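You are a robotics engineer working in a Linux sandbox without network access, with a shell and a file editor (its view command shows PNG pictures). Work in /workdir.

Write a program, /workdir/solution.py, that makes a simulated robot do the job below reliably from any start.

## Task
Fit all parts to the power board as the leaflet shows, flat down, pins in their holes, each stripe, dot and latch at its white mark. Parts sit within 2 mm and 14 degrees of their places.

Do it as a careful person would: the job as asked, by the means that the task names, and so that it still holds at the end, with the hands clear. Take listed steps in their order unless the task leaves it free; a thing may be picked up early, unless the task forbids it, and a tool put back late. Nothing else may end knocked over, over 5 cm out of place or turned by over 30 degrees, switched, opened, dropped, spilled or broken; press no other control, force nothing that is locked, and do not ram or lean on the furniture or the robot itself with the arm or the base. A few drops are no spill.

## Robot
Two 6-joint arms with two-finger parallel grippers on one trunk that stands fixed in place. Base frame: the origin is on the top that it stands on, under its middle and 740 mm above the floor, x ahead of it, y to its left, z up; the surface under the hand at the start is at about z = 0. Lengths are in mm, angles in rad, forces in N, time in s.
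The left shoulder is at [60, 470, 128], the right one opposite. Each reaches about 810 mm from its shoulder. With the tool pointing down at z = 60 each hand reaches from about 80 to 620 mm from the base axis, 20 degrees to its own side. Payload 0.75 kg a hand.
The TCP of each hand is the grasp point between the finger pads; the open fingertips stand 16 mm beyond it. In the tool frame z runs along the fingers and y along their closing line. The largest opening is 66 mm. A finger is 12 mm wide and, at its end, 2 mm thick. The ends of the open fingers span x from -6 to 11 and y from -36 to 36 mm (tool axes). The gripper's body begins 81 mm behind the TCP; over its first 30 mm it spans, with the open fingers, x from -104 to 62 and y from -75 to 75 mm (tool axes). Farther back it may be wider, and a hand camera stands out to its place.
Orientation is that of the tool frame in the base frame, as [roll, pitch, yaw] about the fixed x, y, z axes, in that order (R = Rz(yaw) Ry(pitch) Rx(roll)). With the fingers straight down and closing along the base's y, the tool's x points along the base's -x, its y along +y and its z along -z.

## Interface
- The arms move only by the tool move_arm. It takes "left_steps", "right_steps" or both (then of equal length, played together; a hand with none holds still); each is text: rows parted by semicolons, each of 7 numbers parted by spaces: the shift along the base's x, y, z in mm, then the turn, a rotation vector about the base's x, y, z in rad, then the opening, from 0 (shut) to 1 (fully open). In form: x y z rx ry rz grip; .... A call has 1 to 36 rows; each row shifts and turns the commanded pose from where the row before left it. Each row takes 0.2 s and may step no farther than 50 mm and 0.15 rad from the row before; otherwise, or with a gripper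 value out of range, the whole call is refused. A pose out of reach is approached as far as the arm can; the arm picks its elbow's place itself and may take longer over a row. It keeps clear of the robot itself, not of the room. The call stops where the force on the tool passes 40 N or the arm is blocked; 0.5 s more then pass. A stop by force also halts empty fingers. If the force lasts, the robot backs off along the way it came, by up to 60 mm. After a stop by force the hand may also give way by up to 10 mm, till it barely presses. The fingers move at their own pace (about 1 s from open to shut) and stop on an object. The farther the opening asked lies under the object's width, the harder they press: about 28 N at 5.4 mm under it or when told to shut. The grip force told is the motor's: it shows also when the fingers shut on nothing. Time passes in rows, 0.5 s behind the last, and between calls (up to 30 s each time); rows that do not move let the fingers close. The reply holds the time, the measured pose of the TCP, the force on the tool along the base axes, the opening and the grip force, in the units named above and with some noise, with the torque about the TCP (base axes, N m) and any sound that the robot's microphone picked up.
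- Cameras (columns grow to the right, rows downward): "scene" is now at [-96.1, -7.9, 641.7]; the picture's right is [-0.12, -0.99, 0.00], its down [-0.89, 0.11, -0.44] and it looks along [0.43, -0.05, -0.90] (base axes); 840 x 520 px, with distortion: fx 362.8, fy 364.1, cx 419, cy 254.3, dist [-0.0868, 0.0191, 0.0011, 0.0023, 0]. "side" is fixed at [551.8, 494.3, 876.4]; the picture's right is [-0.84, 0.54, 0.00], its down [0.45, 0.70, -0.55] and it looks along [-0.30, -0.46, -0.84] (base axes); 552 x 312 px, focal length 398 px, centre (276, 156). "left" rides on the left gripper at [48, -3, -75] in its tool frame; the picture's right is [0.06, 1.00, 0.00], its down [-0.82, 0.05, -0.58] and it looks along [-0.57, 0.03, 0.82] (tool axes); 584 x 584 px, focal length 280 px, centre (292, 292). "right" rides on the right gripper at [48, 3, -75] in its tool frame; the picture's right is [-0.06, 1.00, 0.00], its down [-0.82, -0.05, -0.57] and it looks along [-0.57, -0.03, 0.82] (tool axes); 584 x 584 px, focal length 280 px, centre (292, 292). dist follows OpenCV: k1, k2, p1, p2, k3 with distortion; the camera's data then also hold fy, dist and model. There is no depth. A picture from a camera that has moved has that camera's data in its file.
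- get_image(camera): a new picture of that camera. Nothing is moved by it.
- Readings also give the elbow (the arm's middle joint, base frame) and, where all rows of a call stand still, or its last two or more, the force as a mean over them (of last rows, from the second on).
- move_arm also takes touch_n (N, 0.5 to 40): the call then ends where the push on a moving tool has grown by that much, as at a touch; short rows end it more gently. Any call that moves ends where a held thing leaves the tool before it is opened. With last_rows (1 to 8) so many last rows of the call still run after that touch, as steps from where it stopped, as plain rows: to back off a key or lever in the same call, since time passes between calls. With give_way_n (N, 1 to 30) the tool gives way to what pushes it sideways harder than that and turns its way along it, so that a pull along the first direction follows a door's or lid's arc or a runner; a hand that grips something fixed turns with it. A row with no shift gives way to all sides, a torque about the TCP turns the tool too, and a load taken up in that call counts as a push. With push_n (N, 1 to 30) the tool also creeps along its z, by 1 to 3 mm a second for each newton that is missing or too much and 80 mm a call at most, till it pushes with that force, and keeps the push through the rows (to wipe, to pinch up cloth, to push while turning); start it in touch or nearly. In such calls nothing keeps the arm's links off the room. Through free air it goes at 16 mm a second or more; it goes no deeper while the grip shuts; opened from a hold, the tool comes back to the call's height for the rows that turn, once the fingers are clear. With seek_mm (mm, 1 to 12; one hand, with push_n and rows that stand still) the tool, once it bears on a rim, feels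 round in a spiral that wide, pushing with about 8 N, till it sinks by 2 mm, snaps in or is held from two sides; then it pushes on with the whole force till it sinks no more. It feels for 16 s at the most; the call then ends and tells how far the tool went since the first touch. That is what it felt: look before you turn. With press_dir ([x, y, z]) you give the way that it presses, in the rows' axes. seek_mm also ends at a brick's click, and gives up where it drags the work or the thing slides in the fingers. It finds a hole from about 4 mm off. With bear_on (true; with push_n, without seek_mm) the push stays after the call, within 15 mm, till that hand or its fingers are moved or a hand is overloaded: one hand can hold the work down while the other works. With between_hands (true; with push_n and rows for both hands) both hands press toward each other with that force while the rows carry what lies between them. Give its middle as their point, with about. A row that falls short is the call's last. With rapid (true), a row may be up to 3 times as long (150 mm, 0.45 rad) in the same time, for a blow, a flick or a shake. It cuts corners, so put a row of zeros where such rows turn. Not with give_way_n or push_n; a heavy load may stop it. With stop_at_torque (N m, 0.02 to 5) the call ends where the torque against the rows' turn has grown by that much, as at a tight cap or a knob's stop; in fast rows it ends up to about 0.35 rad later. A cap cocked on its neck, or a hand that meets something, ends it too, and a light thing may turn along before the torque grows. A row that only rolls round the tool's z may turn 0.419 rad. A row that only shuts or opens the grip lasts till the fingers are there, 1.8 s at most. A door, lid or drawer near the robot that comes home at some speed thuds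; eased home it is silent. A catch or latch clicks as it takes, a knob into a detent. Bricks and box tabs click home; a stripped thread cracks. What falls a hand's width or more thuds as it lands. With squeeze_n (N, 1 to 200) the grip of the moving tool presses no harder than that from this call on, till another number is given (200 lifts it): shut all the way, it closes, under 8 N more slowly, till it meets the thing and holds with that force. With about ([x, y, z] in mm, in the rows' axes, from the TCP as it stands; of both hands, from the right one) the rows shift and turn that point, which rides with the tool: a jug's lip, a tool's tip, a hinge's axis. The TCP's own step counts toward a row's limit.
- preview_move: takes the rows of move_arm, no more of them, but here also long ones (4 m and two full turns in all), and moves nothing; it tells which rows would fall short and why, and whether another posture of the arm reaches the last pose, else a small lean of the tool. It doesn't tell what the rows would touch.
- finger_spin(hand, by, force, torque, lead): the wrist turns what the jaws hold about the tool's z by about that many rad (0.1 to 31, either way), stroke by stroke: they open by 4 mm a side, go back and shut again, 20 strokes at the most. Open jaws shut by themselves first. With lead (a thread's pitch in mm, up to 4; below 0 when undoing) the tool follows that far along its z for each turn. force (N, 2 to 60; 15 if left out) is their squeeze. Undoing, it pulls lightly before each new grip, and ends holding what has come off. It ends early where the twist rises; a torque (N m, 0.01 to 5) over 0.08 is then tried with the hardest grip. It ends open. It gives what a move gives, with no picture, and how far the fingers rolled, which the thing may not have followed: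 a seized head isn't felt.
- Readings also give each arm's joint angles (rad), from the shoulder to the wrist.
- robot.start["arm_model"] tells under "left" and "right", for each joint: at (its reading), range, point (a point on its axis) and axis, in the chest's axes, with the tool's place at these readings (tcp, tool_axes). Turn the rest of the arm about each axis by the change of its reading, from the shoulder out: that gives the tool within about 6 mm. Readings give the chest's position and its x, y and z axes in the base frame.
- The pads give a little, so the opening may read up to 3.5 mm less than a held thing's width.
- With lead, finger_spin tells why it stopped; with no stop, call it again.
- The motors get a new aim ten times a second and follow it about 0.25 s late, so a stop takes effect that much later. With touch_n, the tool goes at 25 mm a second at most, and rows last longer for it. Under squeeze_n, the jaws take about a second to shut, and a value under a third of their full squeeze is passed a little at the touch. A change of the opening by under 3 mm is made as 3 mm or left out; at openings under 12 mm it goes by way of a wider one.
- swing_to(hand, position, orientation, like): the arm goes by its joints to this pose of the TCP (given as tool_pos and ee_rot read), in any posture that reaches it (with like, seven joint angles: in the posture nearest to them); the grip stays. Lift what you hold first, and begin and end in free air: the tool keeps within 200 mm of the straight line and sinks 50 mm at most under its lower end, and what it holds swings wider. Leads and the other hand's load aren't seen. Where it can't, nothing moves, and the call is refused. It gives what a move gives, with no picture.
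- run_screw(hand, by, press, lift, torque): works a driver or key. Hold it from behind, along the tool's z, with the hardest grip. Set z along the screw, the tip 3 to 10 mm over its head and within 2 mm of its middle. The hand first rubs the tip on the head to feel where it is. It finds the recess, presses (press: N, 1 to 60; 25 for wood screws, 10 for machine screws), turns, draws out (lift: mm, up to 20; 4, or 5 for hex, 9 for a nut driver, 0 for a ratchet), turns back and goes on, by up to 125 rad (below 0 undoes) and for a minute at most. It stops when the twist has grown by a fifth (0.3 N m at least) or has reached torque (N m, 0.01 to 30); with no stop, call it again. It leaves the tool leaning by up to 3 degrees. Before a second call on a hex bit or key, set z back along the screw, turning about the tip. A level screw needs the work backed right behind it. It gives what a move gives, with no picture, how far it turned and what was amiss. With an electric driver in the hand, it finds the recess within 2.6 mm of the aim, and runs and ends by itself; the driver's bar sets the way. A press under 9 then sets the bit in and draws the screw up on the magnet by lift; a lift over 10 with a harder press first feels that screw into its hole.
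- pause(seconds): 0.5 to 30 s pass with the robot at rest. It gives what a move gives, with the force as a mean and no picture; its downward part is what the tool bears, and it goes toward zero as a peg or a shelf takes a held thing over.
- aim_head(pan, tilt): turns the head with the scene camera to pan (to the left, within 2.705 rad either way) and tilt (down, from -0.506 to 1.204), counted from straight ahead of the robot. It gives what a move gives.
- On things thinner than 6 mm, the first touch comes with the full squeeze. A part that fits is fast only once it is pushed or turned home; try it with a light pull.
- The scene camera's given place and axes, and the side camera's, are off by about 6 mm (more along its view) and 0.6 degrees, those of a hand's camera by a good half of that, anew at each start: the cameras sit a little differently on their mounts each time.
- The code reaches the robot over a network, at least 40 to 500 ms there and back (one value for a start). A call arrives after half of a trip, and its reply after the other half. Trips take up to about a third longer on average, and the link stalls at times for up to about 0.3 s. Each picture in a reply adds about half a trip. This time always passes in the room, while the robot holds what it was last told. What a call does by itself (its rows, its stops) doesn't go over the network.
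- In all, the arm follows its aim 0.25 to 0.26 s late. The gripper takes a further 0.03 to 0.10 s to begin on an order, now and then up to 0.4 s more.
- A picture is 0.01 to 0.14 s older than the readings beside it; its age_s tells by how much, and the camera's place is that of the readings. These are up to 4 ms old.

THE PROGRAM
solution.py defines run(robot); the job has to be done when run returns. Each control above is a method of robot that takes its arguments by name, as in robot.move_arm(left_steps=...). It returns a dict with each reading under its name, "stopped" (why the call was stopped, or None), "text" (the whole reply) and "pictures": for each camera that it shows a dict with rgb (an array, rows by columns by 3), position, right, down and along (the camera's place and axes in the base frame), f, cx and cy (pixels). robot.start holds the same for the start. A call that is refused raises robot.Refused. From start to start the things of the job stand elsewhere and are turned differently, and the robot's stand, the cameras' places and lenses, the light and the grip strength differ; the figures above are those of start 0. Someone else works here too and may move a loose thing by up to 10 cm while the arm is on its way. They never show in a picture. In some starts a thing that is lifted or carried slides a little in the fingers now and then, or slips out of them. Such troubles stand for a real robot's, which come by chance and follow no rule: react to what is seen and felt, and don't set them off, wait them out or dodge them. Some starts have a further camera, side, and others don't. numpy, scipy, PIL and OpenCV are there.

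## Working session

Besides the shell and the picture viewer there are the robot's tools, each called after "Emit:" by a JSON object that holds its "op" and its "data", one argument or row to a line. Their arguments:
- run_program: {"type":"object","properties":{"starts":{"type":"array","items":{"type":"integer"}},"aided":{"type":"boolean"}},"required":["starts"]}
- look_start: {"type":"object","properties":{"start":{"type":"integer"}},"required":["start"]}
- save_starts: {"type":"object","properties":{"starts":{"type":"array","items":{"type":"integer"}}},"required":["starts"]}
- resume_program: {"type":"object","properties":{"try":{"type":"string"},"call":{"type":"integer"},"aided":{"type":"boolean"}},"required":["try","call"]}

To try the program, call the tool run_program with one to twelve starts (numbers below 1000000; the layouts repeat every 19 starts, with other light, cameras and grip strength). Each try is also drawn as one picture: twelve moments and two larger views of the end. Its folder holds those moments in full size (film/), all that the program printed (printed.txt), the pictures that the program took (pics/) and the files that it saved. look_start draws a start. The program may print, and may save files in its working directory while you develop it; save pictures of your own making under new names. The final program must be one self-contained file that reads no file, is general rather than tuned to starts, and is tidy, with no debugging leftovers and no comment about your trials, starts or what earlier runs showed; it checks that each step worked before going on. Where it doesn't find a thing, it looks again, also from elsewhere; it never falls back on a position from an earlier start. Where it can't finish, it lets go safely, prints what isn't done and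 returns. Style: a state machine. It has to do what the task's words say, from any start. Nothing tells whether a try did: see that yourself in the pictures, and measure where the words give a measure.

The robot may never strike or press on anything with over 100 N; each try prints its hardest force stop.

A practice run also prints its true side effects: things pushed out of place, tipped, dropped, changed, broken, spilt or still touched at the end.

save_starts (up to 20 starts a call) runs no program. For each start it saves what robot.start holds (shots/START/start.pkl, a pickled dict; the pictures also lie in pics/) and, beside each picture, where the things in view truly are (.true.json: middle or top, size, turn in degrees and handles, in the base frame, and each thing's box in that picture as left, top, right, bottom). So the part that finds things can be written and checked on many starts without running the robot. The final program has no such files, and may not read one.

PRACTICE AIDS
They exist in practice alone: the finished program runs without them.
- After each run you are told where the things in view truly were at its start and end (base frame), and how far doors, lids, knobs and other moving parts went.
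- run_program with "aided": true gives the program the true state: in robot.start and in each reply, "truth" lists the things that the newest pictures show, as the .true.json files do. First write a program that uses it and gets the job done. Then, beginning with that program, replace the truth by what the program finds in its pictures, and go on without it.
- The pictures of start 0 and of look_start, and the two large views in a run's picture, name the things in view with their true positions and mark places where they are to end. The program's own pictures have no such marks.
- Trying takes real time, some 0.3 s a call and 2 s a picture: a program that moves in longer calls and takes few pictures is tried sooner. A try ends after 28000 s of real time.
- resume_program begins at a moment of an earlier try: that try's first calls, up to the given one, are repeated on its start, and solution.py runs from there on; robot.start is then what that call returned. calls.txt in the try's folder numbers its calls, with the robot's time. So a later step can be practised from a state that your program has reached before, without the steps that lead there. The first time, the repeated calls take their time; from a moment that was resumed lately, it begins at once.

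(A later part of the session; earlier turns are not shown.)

```bash
cd /workdir; cat src/40_vision.py
```

```text
# ---------------------------------------------------------------- finding a part's pose

FINGER_X, FINGER_TIP = 2.5, 16.0
EDGE_WORTH = 5.0  # of a millimetre of edge, against a square millimetre of colour
SPINS = np.radians(np.arange(0, 360, 3))


def finger(sign, opening, length=72.0):
    """The wedge of a finger in the tool frame."""
    rings = []
    for back in (0.0, length):
        half, inner, outer = 5.5 + 0.33 * back, opening / 2 + 0.07 * back, opening / 2 + 2 + 0.28 * back
        rings.append(np.array([(x, sign * y, FINGER_TIP - back) for x, y in
                               corners_of(FINGER_X - half, inner, FINGER_X + half, outer)]))
    return Solid(*rings, ['black'] * 4, ('black', 'black'))


def finger_mask(view, margin):
    """The pixels that the view's own hand may cover."""
    mask = np.zeros(view.rgb.shape[:2], np.uint8)
    if view.tool is not None:
        for sign in (-1, 1):
            wedge = finger(sign, view.opening)
            root = wedge.high * [0.9, 1, 1] + [0, 0, -10]
            for corners in ((wedge.low, wedge.high), (wedge.high, root)):
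                pixels = view.project(carry(view.tool, np.vstack(corners))).clip(-3000, 3000)
                cv2.fillConvexPoly(mask, cv2.convexHull(pixels.round().astype(np.int32)), 1)
        mask[int(0.93 * len(mask)):] = 1
    return cv2.dilate(mask, np.ones((2 * margin + 1,) * 2, np.uint8)) > 0


def head_on(facing):
    """A face's weight; at a flat angle it mirrors its surroundings and tells little."""
    return facing * (2 * facing).clip(0, 1)


class Patch:
    """The piece of a view round a part, and the odds of each of the part's colours in it."""

    def __init__(self, view, shape, centre, slack, floor=-10.0, held=False):
        self.view, self.shape, self.eye, self.floor = view, shape, view.pose[:3, 3], floor
        self.scale = view.f / ((centre - self.eye) @ view.pose[:3, 2])
        middle, inner = view.project(centre), (shape.radius + slack) * self.scale
        half = int(inner + 12 * self.scale)
        self.corner = np.round(middle).astype(int) - half
        pixels = (self.corner + np.mgrid[:2 * half + 1, :2 * half + 1][::-1].transpose(1, 2, 0)).astype(np.float32)
        rgb = cv2.remap(view.rgb, pixels, None, cv2.INTER_NEAREST, borderMode=cv2.BORDER_REPLICATE) * view.gain
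        covered = cv2.remap(finger_mask(view, 3).astype(np.uint8), pixels, None, cv2.INTER_NEAREST) > 0
        self.valid = (view.holds(pixels) & (~covered | held)).astype(np.float32)
        self.fingers = Blocker([finger(s, view.opening + 0.5) for s in (-1, 1)]) if held else None
        self.image = cv2.GaussianBlur(np.sqrt(rgb + 10).astype(np.float32), (0, 0), 0.6)
        rgb = cv2.GaussianBlur(rgb.astype(np.float32), (0, 0), 0.5)
        around = rgb[(np.linalg.norm(pixels - middle, axis=2) > inner) & (self.valid > 0)]
        other = (0.5 * tone_shares(around) + 0.3 * tone_shares(around[:, None] * [[0.8], [0.62], [0.45]])
                 + 0.2 * backdrop() + 4e-6)
        bins = tone_bins(rgb)
        self.odds = np.array([np.log((likelihood(colour)[bins] + 2e-6) / other[bins]).clip(-3, 3)
                              for colour in shape.colours], np.float32)
        self.any = self.odds.max(0) * self.valid
        self.odds = (0.7 * self.odds + 0.3 * self.any) * self.valid

    def pixels(self, points):
        return self.view.project(points) - self.corner

    def read(self, image, pixels):
        return cv2.remap(image, np.atleast_3d(pixels).astype(np.float32), None, cv2.INTER_LINEAR)

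    def clear(self, points):
        """Which points are in the picture and not behind the fingers that hold the part."""
        clear = self.read(self.valid, self.pixels(points)[None])[0] > 0.99
        if self.fingers:
            local, eye = carry(inv(self.view.tool), points), carry(inv(self.view.tool), self.eye)
            clear &= np.isinf(self.fingers.entries(local + 0.01 * (eye - local), eye - local))
        return clear

    def strokes(self):
        """How near each pixel is to an edge, for eight directions of the edge."""
        dx, dy = (cv2.Sobel(self.image, -1, k, 1 - k, ksize=1) for k in (1, 0))
        angles = np.arange(8) * np.pi / 8
        maps = np.array([np.linalg.norm(math.cos(a) * dy - math.sin(a) * dx, axis=2) for a in angles])
        maps = (maps - 0.7 * np.roll(maps, 4, 0)).clip(0, 1)
        kernel = np.ones((3, 3), np.uint8)
        return np.array([cv2.GaussianBlur(cv2.dilate(m, kernel), (0, 0), 0.5 * self.scale) - 0.3
                         for m in maps]) * self.valid

    def rough_scores(self, turns, middles):
        """How well the part's colours and edges fit, for many poses at once."""
        shape, camera = self.shape, self.view.pose
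        toward = np.einsum('nji,nj->ni', turns, self.eye - middles)
        toward /= np.linalg.norm(toward, axis=1, keepdims=True)
        free, edges, along, share = (s[np.argmax(toward @ shape.DIRECTIONS.T, axis=1)] for s in shape.sketches)
        R = (camera[:3, :3].T @ turns).astype(np.float32)
        origin = ((middles - turns @ shape.middle - self.eye) @ camera[:3, :3])[:, :, None].astype(np.float32)

        def cells(local):
            return (np.clip(local[:, k] / local[:, 2] * self.view.f + float(self.view.centre[k] - self.corner[k] + 0.5),
                            0, len(self.valid) - 1).astype(np.int32) for k in (0, 1))

        x, y = cells(R @ shape.dots[shape.few].T.astype(np.float32) + origin)
        shown = free * head_on(toward @ shape.normals[shape.few].T) * (shape.areas.sum() / len(shape.few))
        colours = (self.odds[shape.paint[shape.few], y, x] * shown).sum(1)
        local, along = R @ edges + origin, R @ along
        x, y = cells(local)
        along = along[:, :2] * local[:, 2:] - local[:, :2] * along[:, 2:]
        way = (np.arctan2(along[:, 1], along[:, 0]) * (8 / np.pi) + 16.5).astype(np.int32) % 8
        return colours + EDGE_WORTH * share * self.strokes[way, y, x].sum(1)

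    def features(self, T, reach):
        """The edges and pins that show at the pose T, and how strong such a line is across each."""
        points, along, weight, is_pin = self.shape.lines(carry(inv(T), self.eye))
        points = carry(T, points)
        pixels = self.pixels(points)
        along = self.pixels(points + along @ T[:3, :3].T) - pixels
        length = np.linalg.norm(along, axis=1) + 1e-6
        across = along[:, ::-1] * [1, -1] / length[:, None]
        weight = weight * np.maximum(length / self.scale, 0.5 * is_pin) * self.clear(points)
        weight[is_pin & (points[:, 2] < self.floor + 0.5)] = 0
        beside = max(2, round(2.4 * self.scale))
        steps = 0.5 * np.arange(-reach - beside, reach + beside + 1)
        profile = self.read(self.image, pixels[:, None] + steps[:, None] * across[:, None])
        count = 2 * reach + 1

        def shifted(by):
            return profile[:, beside + by:beside + by + count]

        edge = np.linalg.norm(shifted(2) - shifted(-2), axis=2)
        ridge = np.sqrt(((shifted(0) - shifted(beside)) * (shifted(0) - shifted(-beside))).sum(2).clip(0))
        return points, across, weight, is_pin, np.where(is_pin[:, None], ridge, edge)

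    def score(self, T):
        """How well colours, edges and pins fit at the pose T, and the area (mm2) that shows."""
        shape = self.shape
        dots = carry(T, shape.dots)
        shown = head_on(shape.seen(shape.dots, shape.normals, carry(inv(T), self.eye)))
        shown *= shape.areas * self.clear(dots)
        pixels = self.pixels(dots)[None]
        odds = np.array([self.read(odds, pixels)[0] for odds in self.odds])[shape.paint, np.arange(len(dots))]
        _, _, weight, is_pin, strength = self.features(T, 1)
        lines = np.minimum(strength.max(1) / np.where(is_pin, 1.2, 1.0), 1) - 0.4
        return shown @ odds + EDGE_WORTH * weight @ (lines * np.where(is_pin, 1.5, 1)), shown.sum()

    def stripe_scores(self, T):
        """How well a capacitor's stripe fits for each of the SPINS about its axis, by its rim and its side."""
        shape, (radius, _, height) = self.shape, self.shape.high
        spots = [(-0.84 * radius, 0, height - 0.5)] + [(0.15 - radius, 0, share * height) for share in (0.3, 0.55, 0.8)]
        dots, normals = ((np.array(rows) @ rz(-SPINS)).reshape(-1, 3) for rows in (spots, [EZ, -EX, -EX, -EX]))
        weights = (shape.seen(dots, normals, carry(inv(T), self.eye)) - 0.6).clip(0) * self.clear(carry(T, dots))
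        body, stripe = (self.read(self.odds[list(shape.colours).index(colour)], self.pixels(carry(T, dots))[None])[0]
                        for colour in shape.sleeve)
        votes = (weights * (stripe - body).clip(-2, 2)).reshape(len(SPINS), -1) @ (1, 0.4, 0.4, 0.4)
        return 0.3 * (2.3 - abs(wrap(SPINS - SPINS[:, None])) / 0.37).clip(0, 1) @ votes

    def pin_scores(self, T):
        """How well a round part's two pins fit for each of the SPINS about its axis."""
        shape, eye, depths = self.shape, carry(inv(T), self.eye), np.arange(-0.5, -5.6, -0.5)
        local = (rz(SPINS) @ np.r_[PINS[shape.kind][0], 0])[:, None] + depths[:, None] * EZ
        points, flat = carry(T, local), local.reshape(-1, 3)
        shown = np.isinf(shape.blocker.entries(flat, eye - flat)) & self.clear(points.reshape(-1, 3))
        weights = shown.reshape(len(SPINS), -1) * (points[..., 2] > self.floor + 0.5) * np.sign(depths + PIN_LENGTH)
        pixels = self.pixels(points)
        along = (pixels[:, -1] - pixels[:, 0]).mean(0) / np.ptp(depths)
        across = unit(along[::-1] * (1, -1) + 1e-6) * self.scale
        scores = []
        for shift in (-0.4, -0.2, 0, 0.2, 0.4):
            left, middle, right = (self.read(self.image, pixels + (shift + side) * across) for side in (-1.1, 0, 1.1))
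            ridge = np.sqrt(((middle - left) * (middle - right)).sum(2).clip(0))
            one = (weights * (np.tanh(ridge / 1.5) - 0.3)).sum(1)
            scores.append(one + np.roll(one, len(SPINS) // 2) - 2 * shift ** 2)
        apart = lengths((pixels - np.roll(pixels, len(SPINS) // 2, 0))[:, 0] @ np.c_[across, 0.2 * along]) / self.scale ** 2
        return np.max(scores, axis=0) * (1 - 0.45 * np.exp(-(apart / 0.8) ** 2)) * norm(along) / self.scale


def snap(patches, T, doubt=(5, 5, 5, 0.5, 0.5, 0.5), axes=np.eye(3), reaches=(2.0, 1.2, 0.8, 0.6)):
    """Pulls the pose T onto the edges and pins in the patches; the doubt is along and about these axes."""
    shape, x = patches[0].shape, np.zeros(6)
    start, back = T @ pose(p=shape.middle), pose(p=-shape.middle)
    spread = np.kron(np.eye(2), T[:3, :3].T @ axes) * doubt
    stiff = inv(spread @ spread.T + np.diag([0, 0, 0, 0, 0, 0.02 * shape.round]))
    for reach in reaches:
        A, b, w = [], [], []
        for patch in patches:
            steps = max(3, round(2 * reach * patch.scale))
            points, across, weight, _, strength = patch.features(T, steps)
            offsets = np.arange(-steps, steps + 1)
            peaks = (strength[:, 1:-1] >= strength[:, :-2]) & (strength[:, 1:-1] > strength[:, 2:])
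            merit = peaks * np.sqrt(strength[:, 1:-1]) * np.exp(-0.7 * (offsets[1:-1] / steps) ** 2)
            best, rows = merit.argmax(1) + 1, np.arange(len(points))
            before, top, after = (strength[rows, best + k] for k in (-1, 0, 1))
            found = offsets[best] + 0.5 * (before - after) / np.minimum(before - 2 * top + after, -1e-6)
            here, pixels = start @ small(x), patch.pixels(points)
            shifts = [np.broadcast_to(axis, points.shape) for axis in here[:3, :3].T]
            shifts += [np.cross(axis, points - here[:3, 3]) for axis in here[:3, :3].T]
            A.append(np.array([((patch.pixels(points + 1e-3 * s) - pixels) * across).sum(1) for s in shifts]).T
                     * 1e3 / patch.scale)
            b.append(0.5 * found.clip(-steps, steps) / patch.scale)
            w.append(weight * peaks.any(1) * np.minimum(top, 1.5) ** 2)
        A, b, w = np.vstack(A), np.concatenate(b), np.concatenate(w)
        step = np.zeros(6)
        for width in (1.0, 0.6, 0.35, 0.25):
            trust = w / (1 + ((A @ step - b) / (width * reach)) ** 2) ** 2
            step = np.linalg.solve(A.T * trust @ A + stiff, A.T * trust @ b - stiff @ x)
        x += step
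        T = start @ small(x) @ back
    return T


@dataclass
class Fit:
    pose: np.ndarray
    score: float
    quality: float  # the score for each mm2 that shows
    lead: float = 0.0  # over the best pose that is turned otherwise


def judge(patches, T):
    shape, floor = patches[0].shape, patches[0].floor
    score, area = np.sum([patch.score(T) for patch in patches], axis=0)
    score -= 0.3 * area * max(0, floor + shape.size.min() / 2 - 3 - carry(T, shape.middle)[2])
    return Fit(T, score, score / max(area, 30))


def follow(views, shape, T, doubt, axes=np.eye(3), floor=-10.0, held=False):
    """The fit of a part that is still close to the pose T."""
    patches = [Patch(view, shape, carry(T, shape.middle), 4, floor, held) for view in views]
    return judge(patches, snap(patches, T, doubt, axes))


class Glimpse:
    """How a held part looked in one view of the hand's camera."""

    def __init__(self, view, corners):
        mask = np.zeros(view.rgb.shape[:2], np.uint8)
        cv2.fillConvexPoly(mask, cv2.convexHull(view.project(corners).round().astype(np.int32)), 1)
        self.mask = (cv2.dilate(mask, np.ones((7, 1), np.uint8)) > 0) & ~finger_mask(view, 2)
        self.edges = self.level_edges(view)[self.mask]

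    @staticmethod
    def level_edges(view):
        image = cv2.GaussianBlur(np.sqrt(view.rgb.astype(np.float32) + 10), (0, 0), 0.8)
        return lengths(cv2.Sobel(image, -1, 0, 1, ksize=1)).clip(0, 1)

    def matches(self, view):
        """Whether a later view shows the part unmoved in the fingers."""
        if len(self.edges) < 50:
            return False
        edges = self.level_edges(view)
        likeness = [np.corrcoef(self.edges, np.roll(edges, rows, 0)[self.mask])[0, 1] for rows in range(-12, 13)]
        return max(likeness) > 0.35 and abs(np.argmax(likeness) - 12) < 2


def climb(patches, turns, middles, rounds, rng, tries=16):
    """Lets each of these poses wander to where the colours fit better."""
    rows = np.arange(len(turns))
    for shift, angle in rounds:
        spins = rng.normal(0, angle, (len(rows), tries, 3))
        shifts = rng.normal(0, shift, (len(rows), tries, 3))
        spins[:, :tries // 4 + 1], shifts[:, -tries // 4:], shifts[:, 0] = 0, 0, 0
        new_turns = Rotation.from_rotvec(spins.reshape(-1, 3)).as_matrix() @ np.repeat(turns, tries, 0)
        new_middles = (middles[:, None] + shifts).reshape(-1, 3)
        scores = sum(p.rough_scores(new_turns, new_middles) for p in patches)
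        best = rows * tries + scores.reshape(-1, tries).argmax(1)
        turns, middles, scores = new_turns[best], new_middles[best], scores[best]
    order = np.argsort(-scores)
    return turns[order], middles[order]


def turned_by(shape, A, B, spin=True):
    """The angle between two poses of a part, leaving out what makes no difference to it."""
    if shape.round and not spin:
        return math.acos(np.clip(A[:3, 2] @ B[:3, 2], -1, 1))
    return min(norm(turn_vector(A[:3, :3].T @ B[:3, :3] @ rz(a))) for a in (0, np.pi)[:1 + shape.two_way])


def middle_in(patches, centre, slack):
    """The point near centre round which the part's colours gather in all patches."""
    steps = np.arange(-slack, slack + 0.1, 1.5)
    points = centre + np.transpose(grid(steps, steps, np.arange(-6, 6.1, 1.5)))
    votes = sum(p.read(cv2.GaussianBlur(p.any.clip(-1), (0, 0), 0.35 * p.shape.radius * p.scale),
                       p.pixels(points).reshape(len(steps), -1, 2)) for p in patches)
    return points[votes.argmax()]


def distinct(shape, turns, middles, keep):
    """The first of these poses that differ, as many as keep."""
    poses = []
    for R, middle in zip(turns, middles):
        T = pose(R, middle - R @ shape.middle)
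        if len(poses) < keep and all(turned_by(shape, T, other) > 0.35 or
                                     norm(middle - carry(other, shape.middle)) > 3.5 for other in poses):
            poses.append(T)
    return np.array(poses)


@functools.cache
def trial_turns(count):
    """Turns at random, and many with a face about level, as things come to rest."""
    rng = np.random.default_rng(0)
    level = Rotation.from_euler('z', rng.uniform(0, 7, (count, 1))) * Rotation.create_group('O')[np.arange(count) % 24]
    return np.r_[level.as_matrix(), Rotation.random(count, rng).as_matrix()]


def locate(views, shape, centre, slack, floor, rng, guesses=(), held=False):
    """The pose of a part that lies within slack of centre, turned in any way."""
    centre = middle_in([Patch(view, shape, centre, slack, held=held) for view in views], centre, slack)
    patches = [Patch(view, shape, centre, 4, floor, held) for view in views]
    size = max(1.0, shape.radius / 15)

    def split(poses):
        return poses[:, :3, :3], poses[:, :3, :3] @ shape.middle + poses[:, :3, 3]

    turns = trial_turns(int(800 * size ** 3))
    middles = centre + rng.normal(0, 4 * size - 3.3, (len(turns), 3))
    order = np.argsort(-sum(p.rough_scores(turns, middles) for p in patches))[:int(70 * size ** 2)]
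    found = climb(patches, turns[order], middles[order], [(1.5 * size, 0.15), (1.5, 0.12), (1, 0.1)], rng)
    starts, fits = distinct(shape, *found, 14), []
    guessed = [judge(patches, snap(patches, T)) for T in guesses]
    for _ in range(4):
        found = climb(patches, *split(starts), [(1.2 * size, 0.12), (size, 0.08), (0.7, 0.06), (0.4, 0.04)], rng)
        news = [judge(patches, snap(patches, T)) for T in distinct(shape, *found, 4)]
        better = not fits or max(fit.score for fit in news) > 1.01 * fits[0].score
        fits, guessed = sorted(fits + news + guessed, key=lambda fit: -fit.score), []
        if not better:
            break
        starts = np.array([fits[0].pose @ alike for alike in shape.look_alikes] * 2)
    fits += [judge(patches, fits[0].pose @ alike) for alike in shape.look_alikes]
    best = judge(patches, snap(patches, max(fits, key=lambda fit: fit.score).pose))
    rivals = [fit.score for fit in fits if turned_by(shape, fit.pose, best.pose, spin=False) > 0.6]
    best.lead = (best.score - max(rivals, default=0)) / len(views)
    return best
```

```bash
cd /workdir; sed -n 186,205p src/70_job.py; echo ......; cat src/60_plan.py
```

```text
            if lacking > 0:
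                self.discover(chart, kind, lacking, *barred)
        return self.choose

    def resurvey(self):
        """Looks over the whole work area again, for the mat, the board and the parts may have moved."""
        self.shaken = False
        self.views = [view for arm in sorted(self.arms, key=lambda arm: arm is not self.arm) for view in self.sweep(arm)]
        before = self.room.station #D
        self.room.shift_station(self.station_in(self.views))
        note('station moved', gap(self.room.station, before)[[0, 1, 5]] * [1, 1, 57]) #D
        middle = self.room.board[:3, 3]
        view = self.look_down_at(middle)
        self.views.append(view)
        if not self.track_board(view, middle, [12]):
            before = self.room.board
            self.room.shift_board(self.print.search(view, before, 120, np.radians(np.arange(-45, 46, 3)))[1])
            if not self.track_board(view, middle, [12]):
                self.room.shift_board(before)
        self.track_board(view, middle, [3])
......


# ---------------------------------------------------------------- planning grips and rests

HOVER = 40.0  # how far from its goal the hand begins to go down
PICK_ROOM, BOARD_ROOM = 11.0, 7.0  # how much wider than a part the fingers open


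def shortfall(value, wanted, scale, least):
    """A cost that grows as a value falls under what is wanted, and is endless under the least."""
    return np.where(value < least, np.inf, ((wanted - value).clip(0) / scale) ** 2)


def crowding(gaps):
    return shortfall(gaps, 4.5, 2.0, 1.2)


def grips_on(shape, frames, leans, asides, depths, slants=np.eye(3)):
    """Poses of the tool in the part's frame, and costs for how little of the part their pads cover.

    The fingers close along the frames' y, lean about it, and end so far beside and beyond the part's middle."""
    leaning, tips = ry(leans) @ DOWN, np.c_[asides, 0 * asides, depths]
    faces = np.sqrt(shape.size ** 2 @ frames ** 2) / 2 - 3
    faces[shape.round & (abs(frames[:, 2, 1]) < 0.5), 0] = 0
    dots = np.transpose(grid((-1, 0, 1), [0], np.linspace(-1, 1, 15))) * faces[:, None] @ leaning - tips[:, None]
    inside, back = 5.5 - abs(dots[..., 0]), -dots[..., 2]
    costs = (shortfall(np.minimum(inside, back).max(1), 3.5, 1.5, 1.5) + shortfall((back * (inside > 0)).max(1), 6, 3, 2)
             + (depths / 10) ** 2 + (asides / 6) ** 2)
    R = frames @ leaning @ slants
    across = R[:, :, 1] @ (shape.hull - shape.middle).T
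    tips += np.outer((across.max(1) + across.min(1)) / 2, EY) - (FINGER_X, 0, FINGER_TIP)
    return pose(R, shape.middle + np.einsum('nij,nj->ni', R, tips)), costs


def square_grips(shape, spin):
    """The grips that take a part squarely by two opposite sides: poses, costs and room."""
    leans = np.radians([10, 20, 30, 38, 44, 50, 60, 75, 90, 105, 120, 130, 136, 142, 150, 165])
    spins, leans, depths = grid(spin + np.arange(0, 6.2, np.pi / (4 if shape.round else 2)),
                                [0, *leans, *-leans, np.pi], (-7, -5, -3, -1.5, 0, 1.5, 3.5))
    grips, costs = grips_on(shape, rz(spins), leans, 0 * depths, depths)
    return grips[costs < np.inf], costs[costs < np.inf], np.full(np.isfinite(costs).sum(), PICK_ROOM)


def makeshift_grips(part, rng, count=30000):
    """Grips at random for a part that lies awkwardly: aslant, off its middle, narrow or by its ends."""
    shape, by_ends = part.shape, rng.random(count) < 0.3
    spins = rng.uniform(0, 2 * np.pi, count) if shape.round else rng.integers(0, 4, count) * np.pi / 2
    frames, leans = rz(spins) @ rx(by_ends * rng.choice([-0.5, 0.5], count) * np.pi), rng.uniform(-np.pi, np.pi, count)
    some = (frames @ ry(leans))[:, :, 2] @ part.pose[2, :3] > 0.55
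    count = some.sum()
    slants = rng.normal(0, 0.2, (count, 3)) * (1, 0, 1) * rng.random((count, 1)) ** 0.5
    asides = rng.normal(0, shape.radius / 6, count)
    grips, costs = grips_on(shape, frames[some], leans[some], asides, rng.uniform(-0.6 * shape.radius, 4, count),
                            Rotation.from_rotvec(slants).as_matrix())
    rooms = rng.uniform(5, PICK_ROOM, count)
    costs += 1 + by_ends[some] + (lengths(slants) / 0.22) ** 2 + ((PICK_ROOM - rooms) / 4) ** 2
    return grips[costs < np.inf], costs[costs < np.inf], rooms[costs < np.inf]


def width_in(shape, grips):
    """The part's width between the fingers."""
    return np.ptp(grips[..., :3, 1] @ shape.hull.T, axis=-1)


@dataclass
class Step:
    """An arm takes the part with this grip and opening, and brings it to the pose end."""
    arm: Arm
    grip: np.ndarray
    opening: float
    end: np.ndarray
    final: bool
    cost: float


class Planner:
    """Finds the cheapest chain of grips and rests that brings a part to its place.

    The stops are poses of the part: where it is, its place, and rests. The cost of having an arm at a stop
    with a grip is guessed at first, and checked against the room once a chain would use it."""
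    REST, UNCHECKED = 3.0, 0.25

    def __init__(self, room, arms, part, place, holder=None, rng=None):
        """With a holder, the part is in that arm's hand; with rng, makeshift grips are tried as well."""
        self.room, self.arms, self.part, self.shape, self.holder = room, arms, part, part.shape, holder
        self.blocks, self.goals = room.blocks(part), range(1, 2 + self.shape.two_way)
        level = holder.tool[:3, :2].T @ part.pose[:3, :3] if holder else [np.cross(EZ, part.pose[2, :3])]
        x, y, _ = min(level, key=lambda axis: abs(axis[2]))
        self.spin = math.atan2(y, x) if self.shape.round else 0.0
        square = square_grips(self.shape, self.spin)
        if holder:
            once = [inv(part.pose) @ holder.tool], [0], [PICK_ROOM]
        else:
            once = self.best_of(*makeshift_grips(part, rng)) if rng else [column[:0] for column in square]
        self.begin(*(np.concatenate(columns) for columns in zip(square, once)))
        self.again = np.r_[square[1], np.full(len(once[1]), np.inf)].astype(np.float32)
        self.add(room.board @ place.pose @ pose(rz((np.array(self.goals) - 1) * np.pi)), BOARD_Z,
                 shortfall(-self.grips[:, 2, 2], 1, 1, 0.84) ** 0.5 * 30)

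    def begin(self, grips, costs, rooms):
        self.grips, self.first, self.rooms, self.widths = grips, costs, rooms, width_in(self.shape, grips)
        self.stops, self.checked = self.part.pose[None], set()
        self.costs = self.guess(self.stops, np.where(rooms + self.widths < FULL_OPENING, 0, np.inf)[None])

    def best_of(self, grips, costs, rooms):
        self.begin(grips, costs, rooms)
        for a in range(len(self.arms)):
            self.check(0, a)
        best = np.unique(np.argsort(self.costs[0] + costs)[:, :60])
        return grips[best], costs[best], rooms[best]

    def hand(self, some, room):
        points, radii, spread = hand_balls()
        return points + spread * (self.widths[some] + room)[:, None, None], radii

    def guess(self, stops, bare):
        """The costs at these stops, given those that don't depend on the arm."""
        bare = bare + shortfall(-stops[:, 2, :3] @ self.grips[:, :3, 2].T, 1, 0.4, 0.55) + self.UNCHECKED
        stop, grip = np.nonzero(bare < np.inf)
        costs = np.full((len(stops), len(self.arms), len(self.grips)), np.inf, np.float32)
        for first in range(0, len(stop), 10000):
            s, g = stop[first:first + 10000], grip[first:first + 10000]
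            for a, arm in enumerate(self.arms):
                costs[s, a, g] = bare[s, g] + arm.strain(arm.joints_for(stops[s] @ self.grips[g]))
        return costs

    def add(self, stops, floors, extra=0.0):
        points, radii = self.hand(slice(None), BOARD_ROOM)
        points = carry(self.grips, points)
        ups, which = np.unique((stops[:, 2] - np.outer(floors, [0, 0, 0, 1])).round(3), axis=0, return_inverse=True)
        bare = np.array([crowding((points @ up[:3] + up[3] - radii).min(1)) for up in ups])[which]
        self.stops, self.costs = np.r_[self.stops, stops], np.r_[self.costs, self.guess(stops, bare + extra)]

    def check(self, stop, a):
        arm, feasible = self.arms[a], np.flatnonzero(self.costs[stop, a] < np.inf)
        floor = self.room.floor_at(carry(self.stops[stop], self.shape.middle)) if stop else -100
        for some in np.split(feasible, range(300, len(feasible), 300)) if len(feasible) else ():
            tools = self.stops[stop] @ self.grips[some]
            points, radii = self.hand(some, BOARD_ROOM if stop in self.goals else self.rooms[some])
            points, out = carry(tools, points), way_out(tools)
            gaps = np.min([clearance(self.blocks, points, radii), arm.limb_clearance(self.blocks, arm.joints_for(tools)),
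                           clearance(self.blocks, points + 15 * out[:, None], radii)], axis=0)
            extra = crowding(gaps) - crowding((points[..., 2] - radii).min(1) - floor).clip(0, 10) - self.UNCHECKED
            for failure in self.room.failures:
                extra += 3 * np.exp(-(((tools - failure) / (0.4, 0.4, 0.4, 10)) ** 2).sum((1, 2)))
            self.costs[stop, a, some] += extra + 0.3 * arm.strain(arm.joints_for(moved(tools, HOVER * out)))
        self.checked.add((stop, a))

    def free_round(self, points):
        """How much room the part would have at these points of the floor."""
        things = self.room.fixtures() + [part.block for part in self.room.parts if part is not self.part]
        return np.min([block.distance(points + 6 * EZ) for block in things], axis=0) - self.shape.radius

    def spots(self, xs, ys, count):
        """Places of the station that are level, clear of other things and apart from each other."""
        points = carry(self.room.station, np.transpose(grid(xs, ys, [0])))
        points[:, 2] = self.room.floor_at(points)
        ring = (self.shape.radius + 2) * rz(np.arange(8) * np.pi / 4)[:, :, 0]
        level = (self.room.floor_at(points[:, None] + ring) == points[:, 2:]).all(1) & (points[:, 2] < BOARD_Z)
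        for slit in self.room.slits:
            level &= slit.distance(points) > self.shape.radius
        free = self.free_round(points)
        merit = np.where(level & (free > 9), free.clip(0, 45) - 0.15 * lengths(points - self.room.board[:3, 3]), -np.inf)
        chosen = []
        while len(chosen) < count and merit.max() > -np.inf:
            chosen.append(points[merit.argmax()])
            merit[lengths(points - chosen[-1]) < 45] = -np.inf
        return chosen

    def add_rests(self, spots, downs, extra=0.0):
        """Adds the part's poses at these spots, with each of these directions of its own down."""
        stops, floors, middle = [], [], self.shape.middle
        for spot, down in itertools.product(spots, downs):
            R = rz(np.arange(12) * np.pi / 6) @ turn_onto(down, -EZ)
            stops += list(pose(R, spot + ((self.shape.hull - middle) @ down).max() * EZ - R @ middle))
            floors += [spot[2]] * len(R)
        if stops:
            self.add(np.array(stops), floors, extra)

    def add_slits(self):
        """Adds the poses in which the part stands on the foam with its pins in slits."""
        pins, stops, slack = np.insert(PINS[self.shape.kind], 2, 0, axis=1), [], []
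        for slit, angle in itertools.product(self.room.slits, (0, np.pi)):
            T = slit.pose @ pose(rz(angle)) @ pose(p=-pins[0] * EY)
            sunk = np.min([other.distance(carry(T, pins)) for other in self.room.slits], axis=0) < -0.6
            if sunk.all() and self.free_round(T[:3, 3]) > 0:
                stops.append(T)
                slack.append(slit.half[0] + pins[0, 0])
        pins_hidden = unit(carry(self.grips, self.arms[0].mount[:3, 3]) - self.shape.middle)[:, 2] > 0.45
        if stops:
            self.add(np.array(stops), np.full(len(stops), FOAM_Z),
                     shortfall(np.array(slack), 3.5, 3, 0)[:, None] + 6 * (pins_hidden & self.shape.blank))

    def chain(self):
        """The cost of the cheapest chain by what is known, and its stops, arms and grips."""
        rests, upright = self.costs[self.goals.stop:], self.stops[self.goals.stop:, 2, 2] > 0.9
        onward, from_rests = [self.costs[self.goals].min(0)], []
        for count in range(4 if len(rests) else 0):
            from_rests.append((rests + (onward[-1] + self.again)).min((1, 2)) + self.REST)
            from_rests[-1][upright & (not self.part.spun) if count else ~upright] = np.inf
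            onward.append((rests + from_rests[-1][:, None, None]).min(0))
        taking = self.costs[0] + self.first
        if self.holder:
            taking[:] = np.inf
            taking[self.arms.index(self.holder), -1] = 0
        totals = taking + onward
        totals[:2 if not self.part.spun else 0 if self.part.read else 1] = np.inf
        count, a, g = np.unravel_index(totals.argmin(), totals.shape)
        links = [(0, a, g)]
        for left in reversed(range(count)):
            stop = self.goals.stop + (rests[:, a, g] + from_rests[left]).argmin()
            links.append((stop, a, g))
            a, g = np.unravel_index((self.costs[stop] + onward[left] + self.again).argmin(), taking.shape)
            links.append((stop, a, g))
        return totals.min(), links + [(1 + self.costs[self.goals, a, g].argmin(), a, g)]

    def solve(self):
        while True:
            cost, links = self.chain()
            unchecked = {link[:2] for link in links[bool(self.holder):]} - self.checked
            if cost == np.inf or not unchecked:
                return cost, links
            for stop, a in unchecked:
                self.check(stop, a)

    def first_step(self):
        """The first step of the cheapest chain; its cost is endless if there is none."""
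        cost, links = self.solve()
        foam = [spot for side in (-1, 1) for spot in
                self.spots(FOAM_X + np.arange(-100, 101, 10), side * FOAM_Y + np.arange(-60, 61, 10), 6)]
        near = self.spots(np.arange(-200, -90, 10), np.arange(-150, 151, 10), 4)
        if cost > self.REST + 0.5:
            if self.shape.stands:
                self.add_rests(foam + near, [-EZ])
            else:
                self.add_slits()
            cost, links = self.solve()
        if cost > 2 * self.REST + 3:
            for down in (EX, -EX, EY, -EY, EZ):
                steady = any(down @ side > 0.5 for side in self.shape.sides)
                self.add_rests(near + foam[::3], [rz(self.spin) @ down], 0 if steady else 0.7)
            cost, links = self.solve()
        self.links = links #D
        stop, a, g = links[1]
        return Step(self.arms[a], self.grips[g], self.widths[g] + self.rooms[g], self.stops[stop], stop in self.goals, cost)


def plan(room, arms, part, place, rng):
    """The first step for a part that lies loose."""
    step = Planner(room, arms, part, place).first_step()
    if step.cost > 11:
        step = min(step, Planner(room, arms, part, place, rng=rng).first_step(), key=lambda step: step.cost)
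    return step
```

```bash
cd /workdir; cat src/50_arm.py; cat src/45_room.py
```

```text
# ---------------------------------------------------------------- one arm

FULL_OPENING = 66.0


class Setback(Exception):
    """A step did not go as planned."""


def twist_at(point, origin, axes):
    """How a shift along, and a turn about, these axes at origin move a pose at point."""
    J = np.zeros((6, 6))
    J[:3, :3] = J[3:, 3:] = axes
    J[:3, 3:] = np.cross(axes.T, point - origin).T
    return J


def cheapest(costs, penalties, batch=24, limit=np.inf):
    """The index with the least sum of cost and penalty, and that sum; penalties are dear to work out."""
    order, best = np.argsort(costs), None
    for first in range(0, len(order), batch):
        some = order[first:first + batch]
        some = some[costs[some] < limit]
        if not len(some):
            break
        totals = costs[some] + penalties(some)
        if totals.min() < limit:
            best, limit = some[totals.argmin()], totals.min()
    return best, limit


def way_out(tools):
    """The steepest direction in which the fingers can leave what lies between them."""
    return unit(EZ - tools[..., 2:3, 1] * tools[..., :3, 1])


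class Arm:
    """An arm. Its joint angles are as the motors read them; its poses are the true ones, once calibrated."""
    PARK = np.array([0.1, -0.2, 1.55, 0, 1.7, 0])

    def __init__(self, robot, name):
        self.robot, self.name, self.side, self.rng = robot, name, SIDES[name], np.random.default_rng(1)
        self.errors = np.zeros(18)  # of its base (6), its joints' zeros (6) and its camera's mount (6)
        self.bias = np.zeros(6)  # of the joints' readings against those that come with a picture
        self.edge = np.zeros(6)  # where each joint's command lies in its play, from -1 to 1
        self.grip, self.gain = FULL_OPENING, np.ones(3)
        self.load = np.zeros((0, 3))  # the corners of what it holds, in the tool frame
        self.take(robot.start)

    def take(self, reply):
        self.reply, self.opening = reply, reply[self.name + '_opening']
        self.force = np.array(reply[self.name + '_wrist_force'], float)
        self.q = np.delete(reply[self.name + '_joint angles'], 2) + self.bias

    def tool_at(self, q):
        return small(self.errors[:6]) @ forward(self.side, q + self.errors[6:12])

    def joints_for(self, T):
        return inverse(self.side, inv(small(self.errors[:6])) @ T) - self.errors[6:12]

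    @property
    def mount(self):
        return small(self.errors[12:]) @ camera_mount(self.side)

    @property
    def tool(self):
        return self.tool_at(self.q)

    def look(self):
        view = View(self.robot.get_image(camera=self.name)['pictures'][self.name])
        change = wrap(inverse(self.side, view.told @ inv(camera_mount(self.side))) - self.q)
        if abs(change).max() < 0.1:
            self.bias, self.q = self.bias + 0.3 * change, self.q + change
        view.q, view.tool, view.opening, view.gain = self.q, self.tool, self.opening, self.gain
        view.pose = view.tool @ self.mount
        note(view=view, arm=self.name) #D
        return view

    def jacobian(self, q, point):
        """How each of the errors moves a pose at this point that rides on the hand."""
        q = q + self.errors[6:12]
        T, elbow, wrist = links(self.side, q)
        s, upper = -self.side, rz(-self.side * q[0])
        fore = upper @ ry(q[1] + q[2])
        axes = np.array([s * EZ, upper[:, 1], upper[:, 1], s * fore[:, 2],
                         (fore @ rz(s * q[3]))[:, 1], s * T[:3, 2]])
        pivots = np.array([shoulder(self.side)] * 2 + [elbow] + [wrist] * 3)
        return np.c_[twist_at(point, np.zeros(3), np.eye(3)), np.r_[np.cross(axes, point - pivots).T, axes.T],
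                     twist_at(point, T[:3, 3], T[:3, :3])]

    def strain(self, q):
        """A cost that grows toward the ends of the joints' ranges and the singular postures."""
        room = np.minimum(q - JOINT_MIN, JOINT_MAX - q)
        room[..., 4] = np.minimum(room[..., 4], q[..., 4] + self.errors[10] - JOINT_MIN[4])
        cost = ((1 - room / (0.1, 0.2, 0.3, 0.5, 0.4, 0.3)).clip(0) ** 2).sum(-1) + 0.15 * q[..., 3] ** 2
        return np.where((room > 0).all(-1), cost, np.inf)

    def limb_clearance(self, blocks, q):
        _, elbow, wrist = links(self.side, q + self.errors[6:12])
        crook = elbow - (rz(-self.side * q[..., 0]) @ ry(q[..., 1]))[..., 0] * UPPER_ARM[0]
        limbs = np.stack([crook, elbow, *(wrist + share * (elbow - wrist) for share in (0.15, 0.3, 0.45, 0.6))], -2)
        return clearance(blocks, carry(small(self.errors[:6]), limbs), np.array([10, 50, 35, 35, 35, 35]))

    def clearance(self, blocks, q):
        """How far the arm and its load keep from the blocks in each of these postures."""
        points, radii, spread = hand_balls()
        points = carry(self.tool_at(q), np.vstack([points + spread * self.grip_width, self.load]))
        return np.minimum(clearance(blocks, points, np.r_[radii, np.zeros(len(self.load))]),
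                          self.limb_clearance(blocks, q))

    @property
    def grip_width(self):
        return max(self.grip, self.opening)

    @staticmethod
    def friction(q):
        """How far gravity takes each joint past its command, and half the play about that."""
        reach = ry(q[1])[0] @ UPPER_ARM
        return (np.array([0, 13.8 + 0.055 * reach, 6.5, 0, 0, 0]) / 1000,
                np.array([3, 15.4 + 0.028 * reach, 8.5, 3, 4.5, 4]) / 1000)

    def feel(self):
        """Reads from the friction in the motors' torques where each joint lies in its play; the hand must be free."""
        wrist = links(self.side, self.q + self.errors[6:12])[2]
        torques = -np.r_[self.force / 1000, self.reply[self.name + '_torque']] @ self.jacobian(self.q, wrist)[:, 6:12]
        self.edge = ((torques + (0, 0.3, 0, 0, 0, 0)) / (0.3, 1.1, 1.0, 0.15, 0.22, np.inf)).clip(-1, 1)

    def command_for(self, q, edge):
        sag, play = self.friction(q)
        return q - sag + play * edge

    def rows(self, start, end, stride):
        for count in itertools.count(1):
            poses = forward(self.side, np.linspace(start, end, count + 1))
            steps = np.c_[np.diff(poses[:, :3, 3], axis=0), turn_vector(poses[1:, :3, :3] @ inv(poses[:-1])[:, :3, :3])]
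            if lengths(steps[:, :3]).max() <= stride and lengths(steps[:, 3:]).max() <= 0.14:
                return list(steps)

    def play(self, steps, **options):
        for first in range(0, len(steps), 36):
            text = '; '.join('%.3f %.3f %.3f %.6f %.6f %.6f %.4f' % (*step, self.grip / FULL_OPENING)
                             for step in steps[first:first + 36])
            self.take(self.robot.move_arm(**{self.name + '_steps': text}, **options))
            if self.reply['stopped'] or 'out of reach' in self.reply['text']:
                self.edge = np.zeros(6)
                raise Setback(self.reply['stopped'] or 'the arm fell short')

    def move(self, path, stride=45.0, rest=2):
        """Goes by the joints through these postures, taking up their play as they reverse, and comes to rest."""
        q, edge, steps = self.q, self.edge, []
        aim = self.command_for(q, edge)
        for goal in path:
            turned = np.where(abs(goal - q) > 0.0007, np.sign(goal - q), edge)
            slack = (turned - edge) * self.friction(q)[1]
            if abs(slack).max() > 0.01 and abs(goal - q).max() > 0.01:
                steps += self.rows(aim, aim + slack, stride)
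                aim, slack = aim + slack, 0
            end = aim + slack + self.command_for(goal, turned) - self.command_for(q, turned)
            steps += self.rows(aim, end, stride)
            far, aim, q, edge = abs(goal - q) > 0.01, end, goal, turned
        self.play(steps + [np.zeros(6)] * rest)
        sag, play = self.friction(self.q)
        self.edge = np.where(far, edge, ((aim - self.q + sag) / play).clip(-1, 1))

    def line(self, goal):
        """Goes straight to this pose of the tool."""
        way = gap(goal, self.tool)
        shares = np.linspace(0, 1, 2 + int(norm(way[:3]) / 25))[1:]
        path = self.joints_for(np.array([moved(self.tool, share * way[:3], share * way[3:]) for share in shares]))
        if not abs(np.diff([self.q, *path], axis=0)).max() < 0.8:
            raise Setback('no straight way')
        self.move(path, stride=12.0, rest=1)

    def nudge(self, shift, stride=4.0, share=0.8, rest=0, **options):
        """Makes a short shift, drawn out sideways by what the joints' play will swallow."""
        sag, play = self.friction(self.q)
        aim, step, height = self.command_for(self.q, self.edge), np.array(shift, float), self.tool[2, 3]

        def end(step):
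            return inverse(self.side, moved(forward(self.side, aim), step))

        for _ in range(30):
            change = end(step) - aim
            real = change - change.clip(-share * play * (1 + self.edge), share * play * (1 - self.edge))
            step[:2] += 0.8 * (shift - (self.tool_at(self.q + real) - self.tool)[:3, 3])[:2]
        if not norm(step - shift) < 20:
            raise Setback('no straight way')
        count = max(1, math.ceil(norm(step) / stride))
        self.play([np.r_[step, 0, 0, 0] / count] * count + [np.zeros(6)] * rest, **options)
        if 'push_n' in options:
            step[2] = self.tool[2, 3] - height
        self.edge = ((end(step) - self.q + sag) / play).clip(-1, 1)

    def lower(self, goal):
        """Goes down to this pose in short steps, till it is there or bears on something."""
        self.nudge(gap(moved(goal, 6 * way_out(goal)), self.tool)[:3])
        for _ in range(3):
            self.nudge(gap(goal, self.tool)[:3])
            if self.tool[2, 3] < goal[2, 3] + 1.2 or self.force[2] > 8:
                break

    def press(self, force, shift=(0, 0, 0)):
        """Presses downward with this force, and meanwhile slides slowly by this much."""
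        self.nudge(np.multiply(shift, (1, 1, 0)), stride=0.6, rest=4, push_n=force, press_dir=[0, 0, -1])

    def set_grip(self, width):
        self.grip = float(np.clip(width, 0, FULL_OPENING))
        self.play([np.zeros(6)])

    def rest(self, seconds):
        self.take(self.robot.pause(seconds=seconds))

    def route(self, blocks, goal):
        """Postures that lead to goal with room to spare, or None."""
        if np.isnan(goal).any():
            return None
        least = self.clearance(blocks, np.array([self.q, goal]))
        ends = self.tool_at(np.array([self.q, goal]))

        def free(path):
            if np.isnan(path).any():
                return False
            postures = np.vstack([np.linspace(a, b, 2 + int(abs(b - a).max() / 0.03)) for a, b in zip(path, path[1:])])
            tips = self.tool_at(postures)[:, :3, 3]
            needed = np.minimum(least - 0.5 + 0.25 * lengths(tips[:, None] - ends[:, :3, 3]), 12).min(1)
            return all((self.clearance(blocks, postures[first::4]) >= needed[first::4]).all() for first in (0, 2, 1, 3)
                       if first < len(postures))

        def steps_from(q):
            steps = q + self.rng.normal(0, (0.3, 0.3, 0.3, 0.3, 0.3, 0.01), (80, 6))
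            steps = steps.clip(np.minimum(JOINT_MIN, q), np.maximum(JOINT_MAX, q))
            steps = steps[np.argsort(-self.tool_at(steps)[:, 2, 3])]
            return itertools.islice((step for step in steps if free([q, step])), 8)

        def paths():
            inward = -unit((ends[:, :3, 3] - shoulder(self.side)) * [1, 1, 0])
            for height, back in ((0, 0), (70, 0), (110, 0), (110, 50), (170, 70), (240, 120)):
                rise = (height - ends[:, 2, 3]).clip(0)
                yield self.joints_for(moved(ends, rise[:, None] * EZ + back * inward))[rise + back > 0]
            pairs = list(itertools.product(steps_from(self.q), steps_from(goal)))
            yield from pairs
            yield from ((a, self.PARK, b) for a, b in pairs)

        if least[1] < -3:
            return None
        return next(([*vias, goal] for vias in paths() if free([self.q, *vias, goal])), None)

    def travel(self, blocks, goal):
        path = self.route(blocks, goal)
        if path is None:
            raise Setback('no free way')
        self.move(path)

    def swing(self, q):
        T = forward(self.side, q)
        self.take(self.robot.swing_to(hand=self.name, position=T[:3, 3].tolist(),
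                                      orientation=Rotation.from_matrix(T[:3, :3]).as_euler('xyz').tolist(),
                                      like=np.insert(q, 2, 0).tolist()))

    def viewpoints(self, target, ranges, count):
        """Postures at random whose camera has the target in view, and where the camera then is."""
        rng, outward = self.rng, math.atan2(*(target - shoulder(self.side))[1::-1])
        R = (rz(outward) @ ry(rng.uniform(-0.9, 0.55, count)) @ rx(rng.normal(0, 0.25, count))
             @ rz(rng.uniform(-np.pi, np.pi, count)) @ DOWN)
        seen = unit(np.c_[rng.uniform(-0.1, 0.1, count), rng.uniform(-0.4, 0, count), np.ones(count)])
        local = carry(self.mount, seen * rng.uniform(*ranges, (count, 1)))
        tools = pose(R, target - np.einsum('nij,nj->ni', R, local))
        return self.joints_for(tools), carry(tools, self.mount[:3, 3])


def calibrate(arms, sightings, board):
    """Fits the arms' errors and the board's pose to the cameras' poses as the board showed them."""
    doubt = np.r_[[3] * 3, [0.006] * 3, [0.008, 0.02, 0.02, 0.06, 0.06, 0.06], [4] * 3, [0.008] * 3]
    weight = 1 / np.r_[np.tile(doubt, len(arms)), 100, 100, 1]
    noise, focus = np.repeat([0.15, 0.0006], 3), pose(p=(0, 0, 110))
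    for damping in (100, 30, 10, 3, 2, 2):
        A, b, misses = [np.diag(weight)], [-weight * np.r_[np.ravel([a.errors for a in arms]), 0, 0, 0]], []
        for arm, q, camera in sightings:
            expected = arm.tool_at(q) @ arm.mount @ focus
            miss = gap(board @ camera @ focus, expected) / noise
            J, first = np.zeros((6, len(weight))), 18 * arms.index(arm)
            J[:, first:first + 18] = arm.jacobian(q, expected[:3, 3])
            J[:, -3:] = -twist_at(expected[:3, 3], board[:3, 3], np.eye(3))[:, [0, 1, 5]]
            misses.append(norm(miss) / 6 ** 0.5)
            trust = 1 / math.hypot(1, misses[-1] / damping)
            A.append(trust * J / noise[:, None])
            b.append(trust * miss)
        x = np.linalg.lstsq(np.vstack(A), np.concatenate(b), rcond=None)[0]
        for k, arm in enumerate(arms):
            arm.errors = arm.errors + x[18 * k:18 * k + 18]
        board = moved(board, (x[-3], x[-2], 0), x[-1] * EZ)
    return board, np.array(misses)


# ---------------------------------------------------------------- what is in the way

MAT_Z, FOAM_Z = 8.0, 14.0
MAT_HALF, FOAM_HALF, FOAM_X, FOAM_Y = (150.0, 320.0), (119.0, 81.0), -5.0, 235.0
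LEAFLET = pose(ry(math.radians(30)), (168.5, 0, 0))  # on the station, with its x into the sheet
AMPLE = 15.0  # a clearance that is as good as any


@dataclass
class Block:
    """A box or, if round, a drum about its z axis."""
    pose: np.ndarray
    half: np.ndarray
    round: bool = False

    def __post_init__(self):
        self.half = np.array(self.half, float)
        self.span = abs(self.pose[:3, :3]) @ self.half

    def distance(self, points):
        """How far the points are outside; negative inside."""
        local = abs((points - self.pose[:3, 3]) @ self.pose[:3, :3])
        if self.round:
            local[..., 0], local[..., 1] = np.hypot(local[..., 0], local[..., 1]), 0
        local -= self.half
        return lengths(local.clip(0)) + local.max(-1).clip(None, 0)


def slab(frame, half, top, at=(0, 0), is_round=False):
    """A block that reaches from far under the table up to top."""
    return Block(pose(rz(yaw_of(frame)), (*carry(frame, (*at, 0))[:2], top - 1000)), (*half, 1000), is_round)


def clearance(blocks, points, radii=0.0):
    """The least gap between the blocks and each set of balls, up to AMPLE."""
    flat = points.reshape(-1, 3)
    radii = np.broadcast_to(radii, points.shape[:-1]).ravel()
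    low, high = (np.ascontiguousarray(flat.T + sign * (radii + AMPLE)) for sign in (-1, 1))
    gaps = np.full(len(flat), AMPLE)
    for block in blocks:
        near = np.flatnonzero(low[2] < block.pose[2, 3] + block.span[2])
        for axis in (0, 1):
            middle, span = block.pose[axis, 3], block.span[axis]
            near = near[(low[axis, near] < middle + span) & (high[axis, near] > middle - span)]
        if len(near):
            gaps[near] = np.minimum(gaps[near], block.distance(flat[near]) - radii[near])
    return gaps.reshape(points.shape[:-1]).min(-1)


@functools.cache
def hand_balls():
    """Balls that cover the shut hand and its margin: places, radii and how each moves as it opens."""
    balls = []
    for sign, back in itertools.product((-1, 1), (0, 3, 7, 11, 16, 22, 29, 37, 46, 56, 66, 76, 87)):
        half = min(5.5 + 0.33 * back, 25)
        balls += [(FINGER_X + x, sign * y, FINGER_TIP - back, 0.05 * back, sign / 2)
                  for x in np.linspace(-half, half, 3 if back < 10 else 4) for y in (0.07 * back, 2 + 0.28 * back)]
    rail = [*zip(*grid((-25, -8, 10, 27), np.linspace(-76, 76, 11), [-71])),
            *zip(*grid((-25, 27), np.linspace(-76, 76, 7), [-105]))]
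    camera = zip(*grid((38, 60), (-10, 10), (-70, -95)))
    housing = [(x, y, z) for x, z in ((-45, -100), (-62, -97), (-75, -91), (-87, -86), (-97, -102), (-106, -117),
                                      (-85, -130)) for y in (-23, -8, 8, 23)]
    balls += [(*point, 4, 0) for point in (*rail, *camera, *housing)]
    balls += [(0, 0, z, 42, 0) for z in (-130, -165, -200, -235)]
    balls = np.array(balls, float)
    return balls[:, :3], balls[:, 3], balls[:, 4:] * EY


@dataclass(eq=False)
class Part:
    shape: Shape
    pose: np.ndarray
    quality: float = 0.0  # of the fit that gave its pose
    named: bool = False  # whether a close look has borne out its kind
    read: bool = False  # whether its way round was read from above
    spun: bool = True  # whether its turn about its own axis is known
    place: Place = None  # once it is fitted

    @property
    def middle(self):
        return carry(self.pose, self.shape.middle)

    @property
    def block(self):
        if self.quality < 2 and not self.named:
            return Block(pose(p=self.middle), (self.shape.radius, self.shape.radius, self.shape.radius), True)
        low, high = self.shape.hull.min(0), self.shape.hull.max(0)
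        return Block(self.pose @ pose(p=(low + high) / 2), (high - low) / 2, self.shape.round)


class Room:
    """The work station, the board and the parts, as far as they are known."""

    def __init__(self, station, board):
        self.station, self.board, self.parts, self.slits = station, board, [], []
        self.bench = station  # where the station's mat lay at first, among the things that are fixed
        self.failures = []  # the tool's poses at which a step went wrong

    def shift_board(self, board):
        self.board = board
        for part in self.parts:
            if part.place:
                part.pose = board @ part.place.pose

    def shift_station(self, station):
        """The mat takes along what lies on it."""
        slide = station @ inv(self.station)
        for part in self.parts:
            if self.floor_at(part.middle) > 0:
                part.pose = slide @ part.pose
        self.station, self.board = station, slide @ self.board

    def hidden(self, part, ups):
        """How much the other parts hide this one from each of these directions, from 0 to about 1."""
        others = [other.block for other in self.parts if other is not part]
        return (1 - clearance(others, part.middle + ups[:, None] * np.arange(10, 65, 6)[:, None]) / 8).clip(0) ** 2

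    def floors(self):
        """The table, the mat, the two foams and the board in its holder."""
        return [slab(pose(), (2000, 2000), 0), slab(self.station, MAT_HALF, MAT_Z),
                *(slab(self.station, FOAM_HALF, FOAM_Z, (FOAM_X, y)) for y in (-FOAM_Y, FOAM_Y)),
                slab(self.board, BOARD_HALF + 14, BOARD_Z)]

    def floor_at(self, points):
        below = np.asarray(points) * [1, 1, 0] - 20 * EZ
        return np.max([(floor.pose[2, 3] + floor.half[2]) * (floor.distance(below) < 0)
                       for floor in self.floors()], axis=0)

    def floor_round(self, point):
        """The lowest floor that a part near this point may rest on."""
        return float(self.floor_at(point + 8 * rz(np.arange(8) * np.pi / 4)[:, :, 0]).min())

    def fixtures(self):
        """The leaflets, the wall, the rag, the board's clamps, the camera's pole and the arms' feet."""
        return [Block(self.bench @ LEAFLET @ pose(p=(200, 0, 0)), (200, 2000, 2000)),
                slab(self.bench, (2000, 200), 900, (0, -765)),
                slab(self.bench, (150, 120), 45, (0, 510)),
                *(slab(self.board, (7, 7), BOARD_Z + 5, at) for at in corners_of(*-BOARD_HALF, *BOARD_HALF)),
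                Block(pose(), (42, 42, 2000), True), slab(pose(), (56, 56), 25, is_round=True),
                *(slab(pose(p=shoulder(side)), (110, 110), 170, is_round=True) for side in SIDES.values())]

    def blocks(self, *without):
        return self.floors() + self.fixtures() + [part.block for part in self.parts if part not in without]
```

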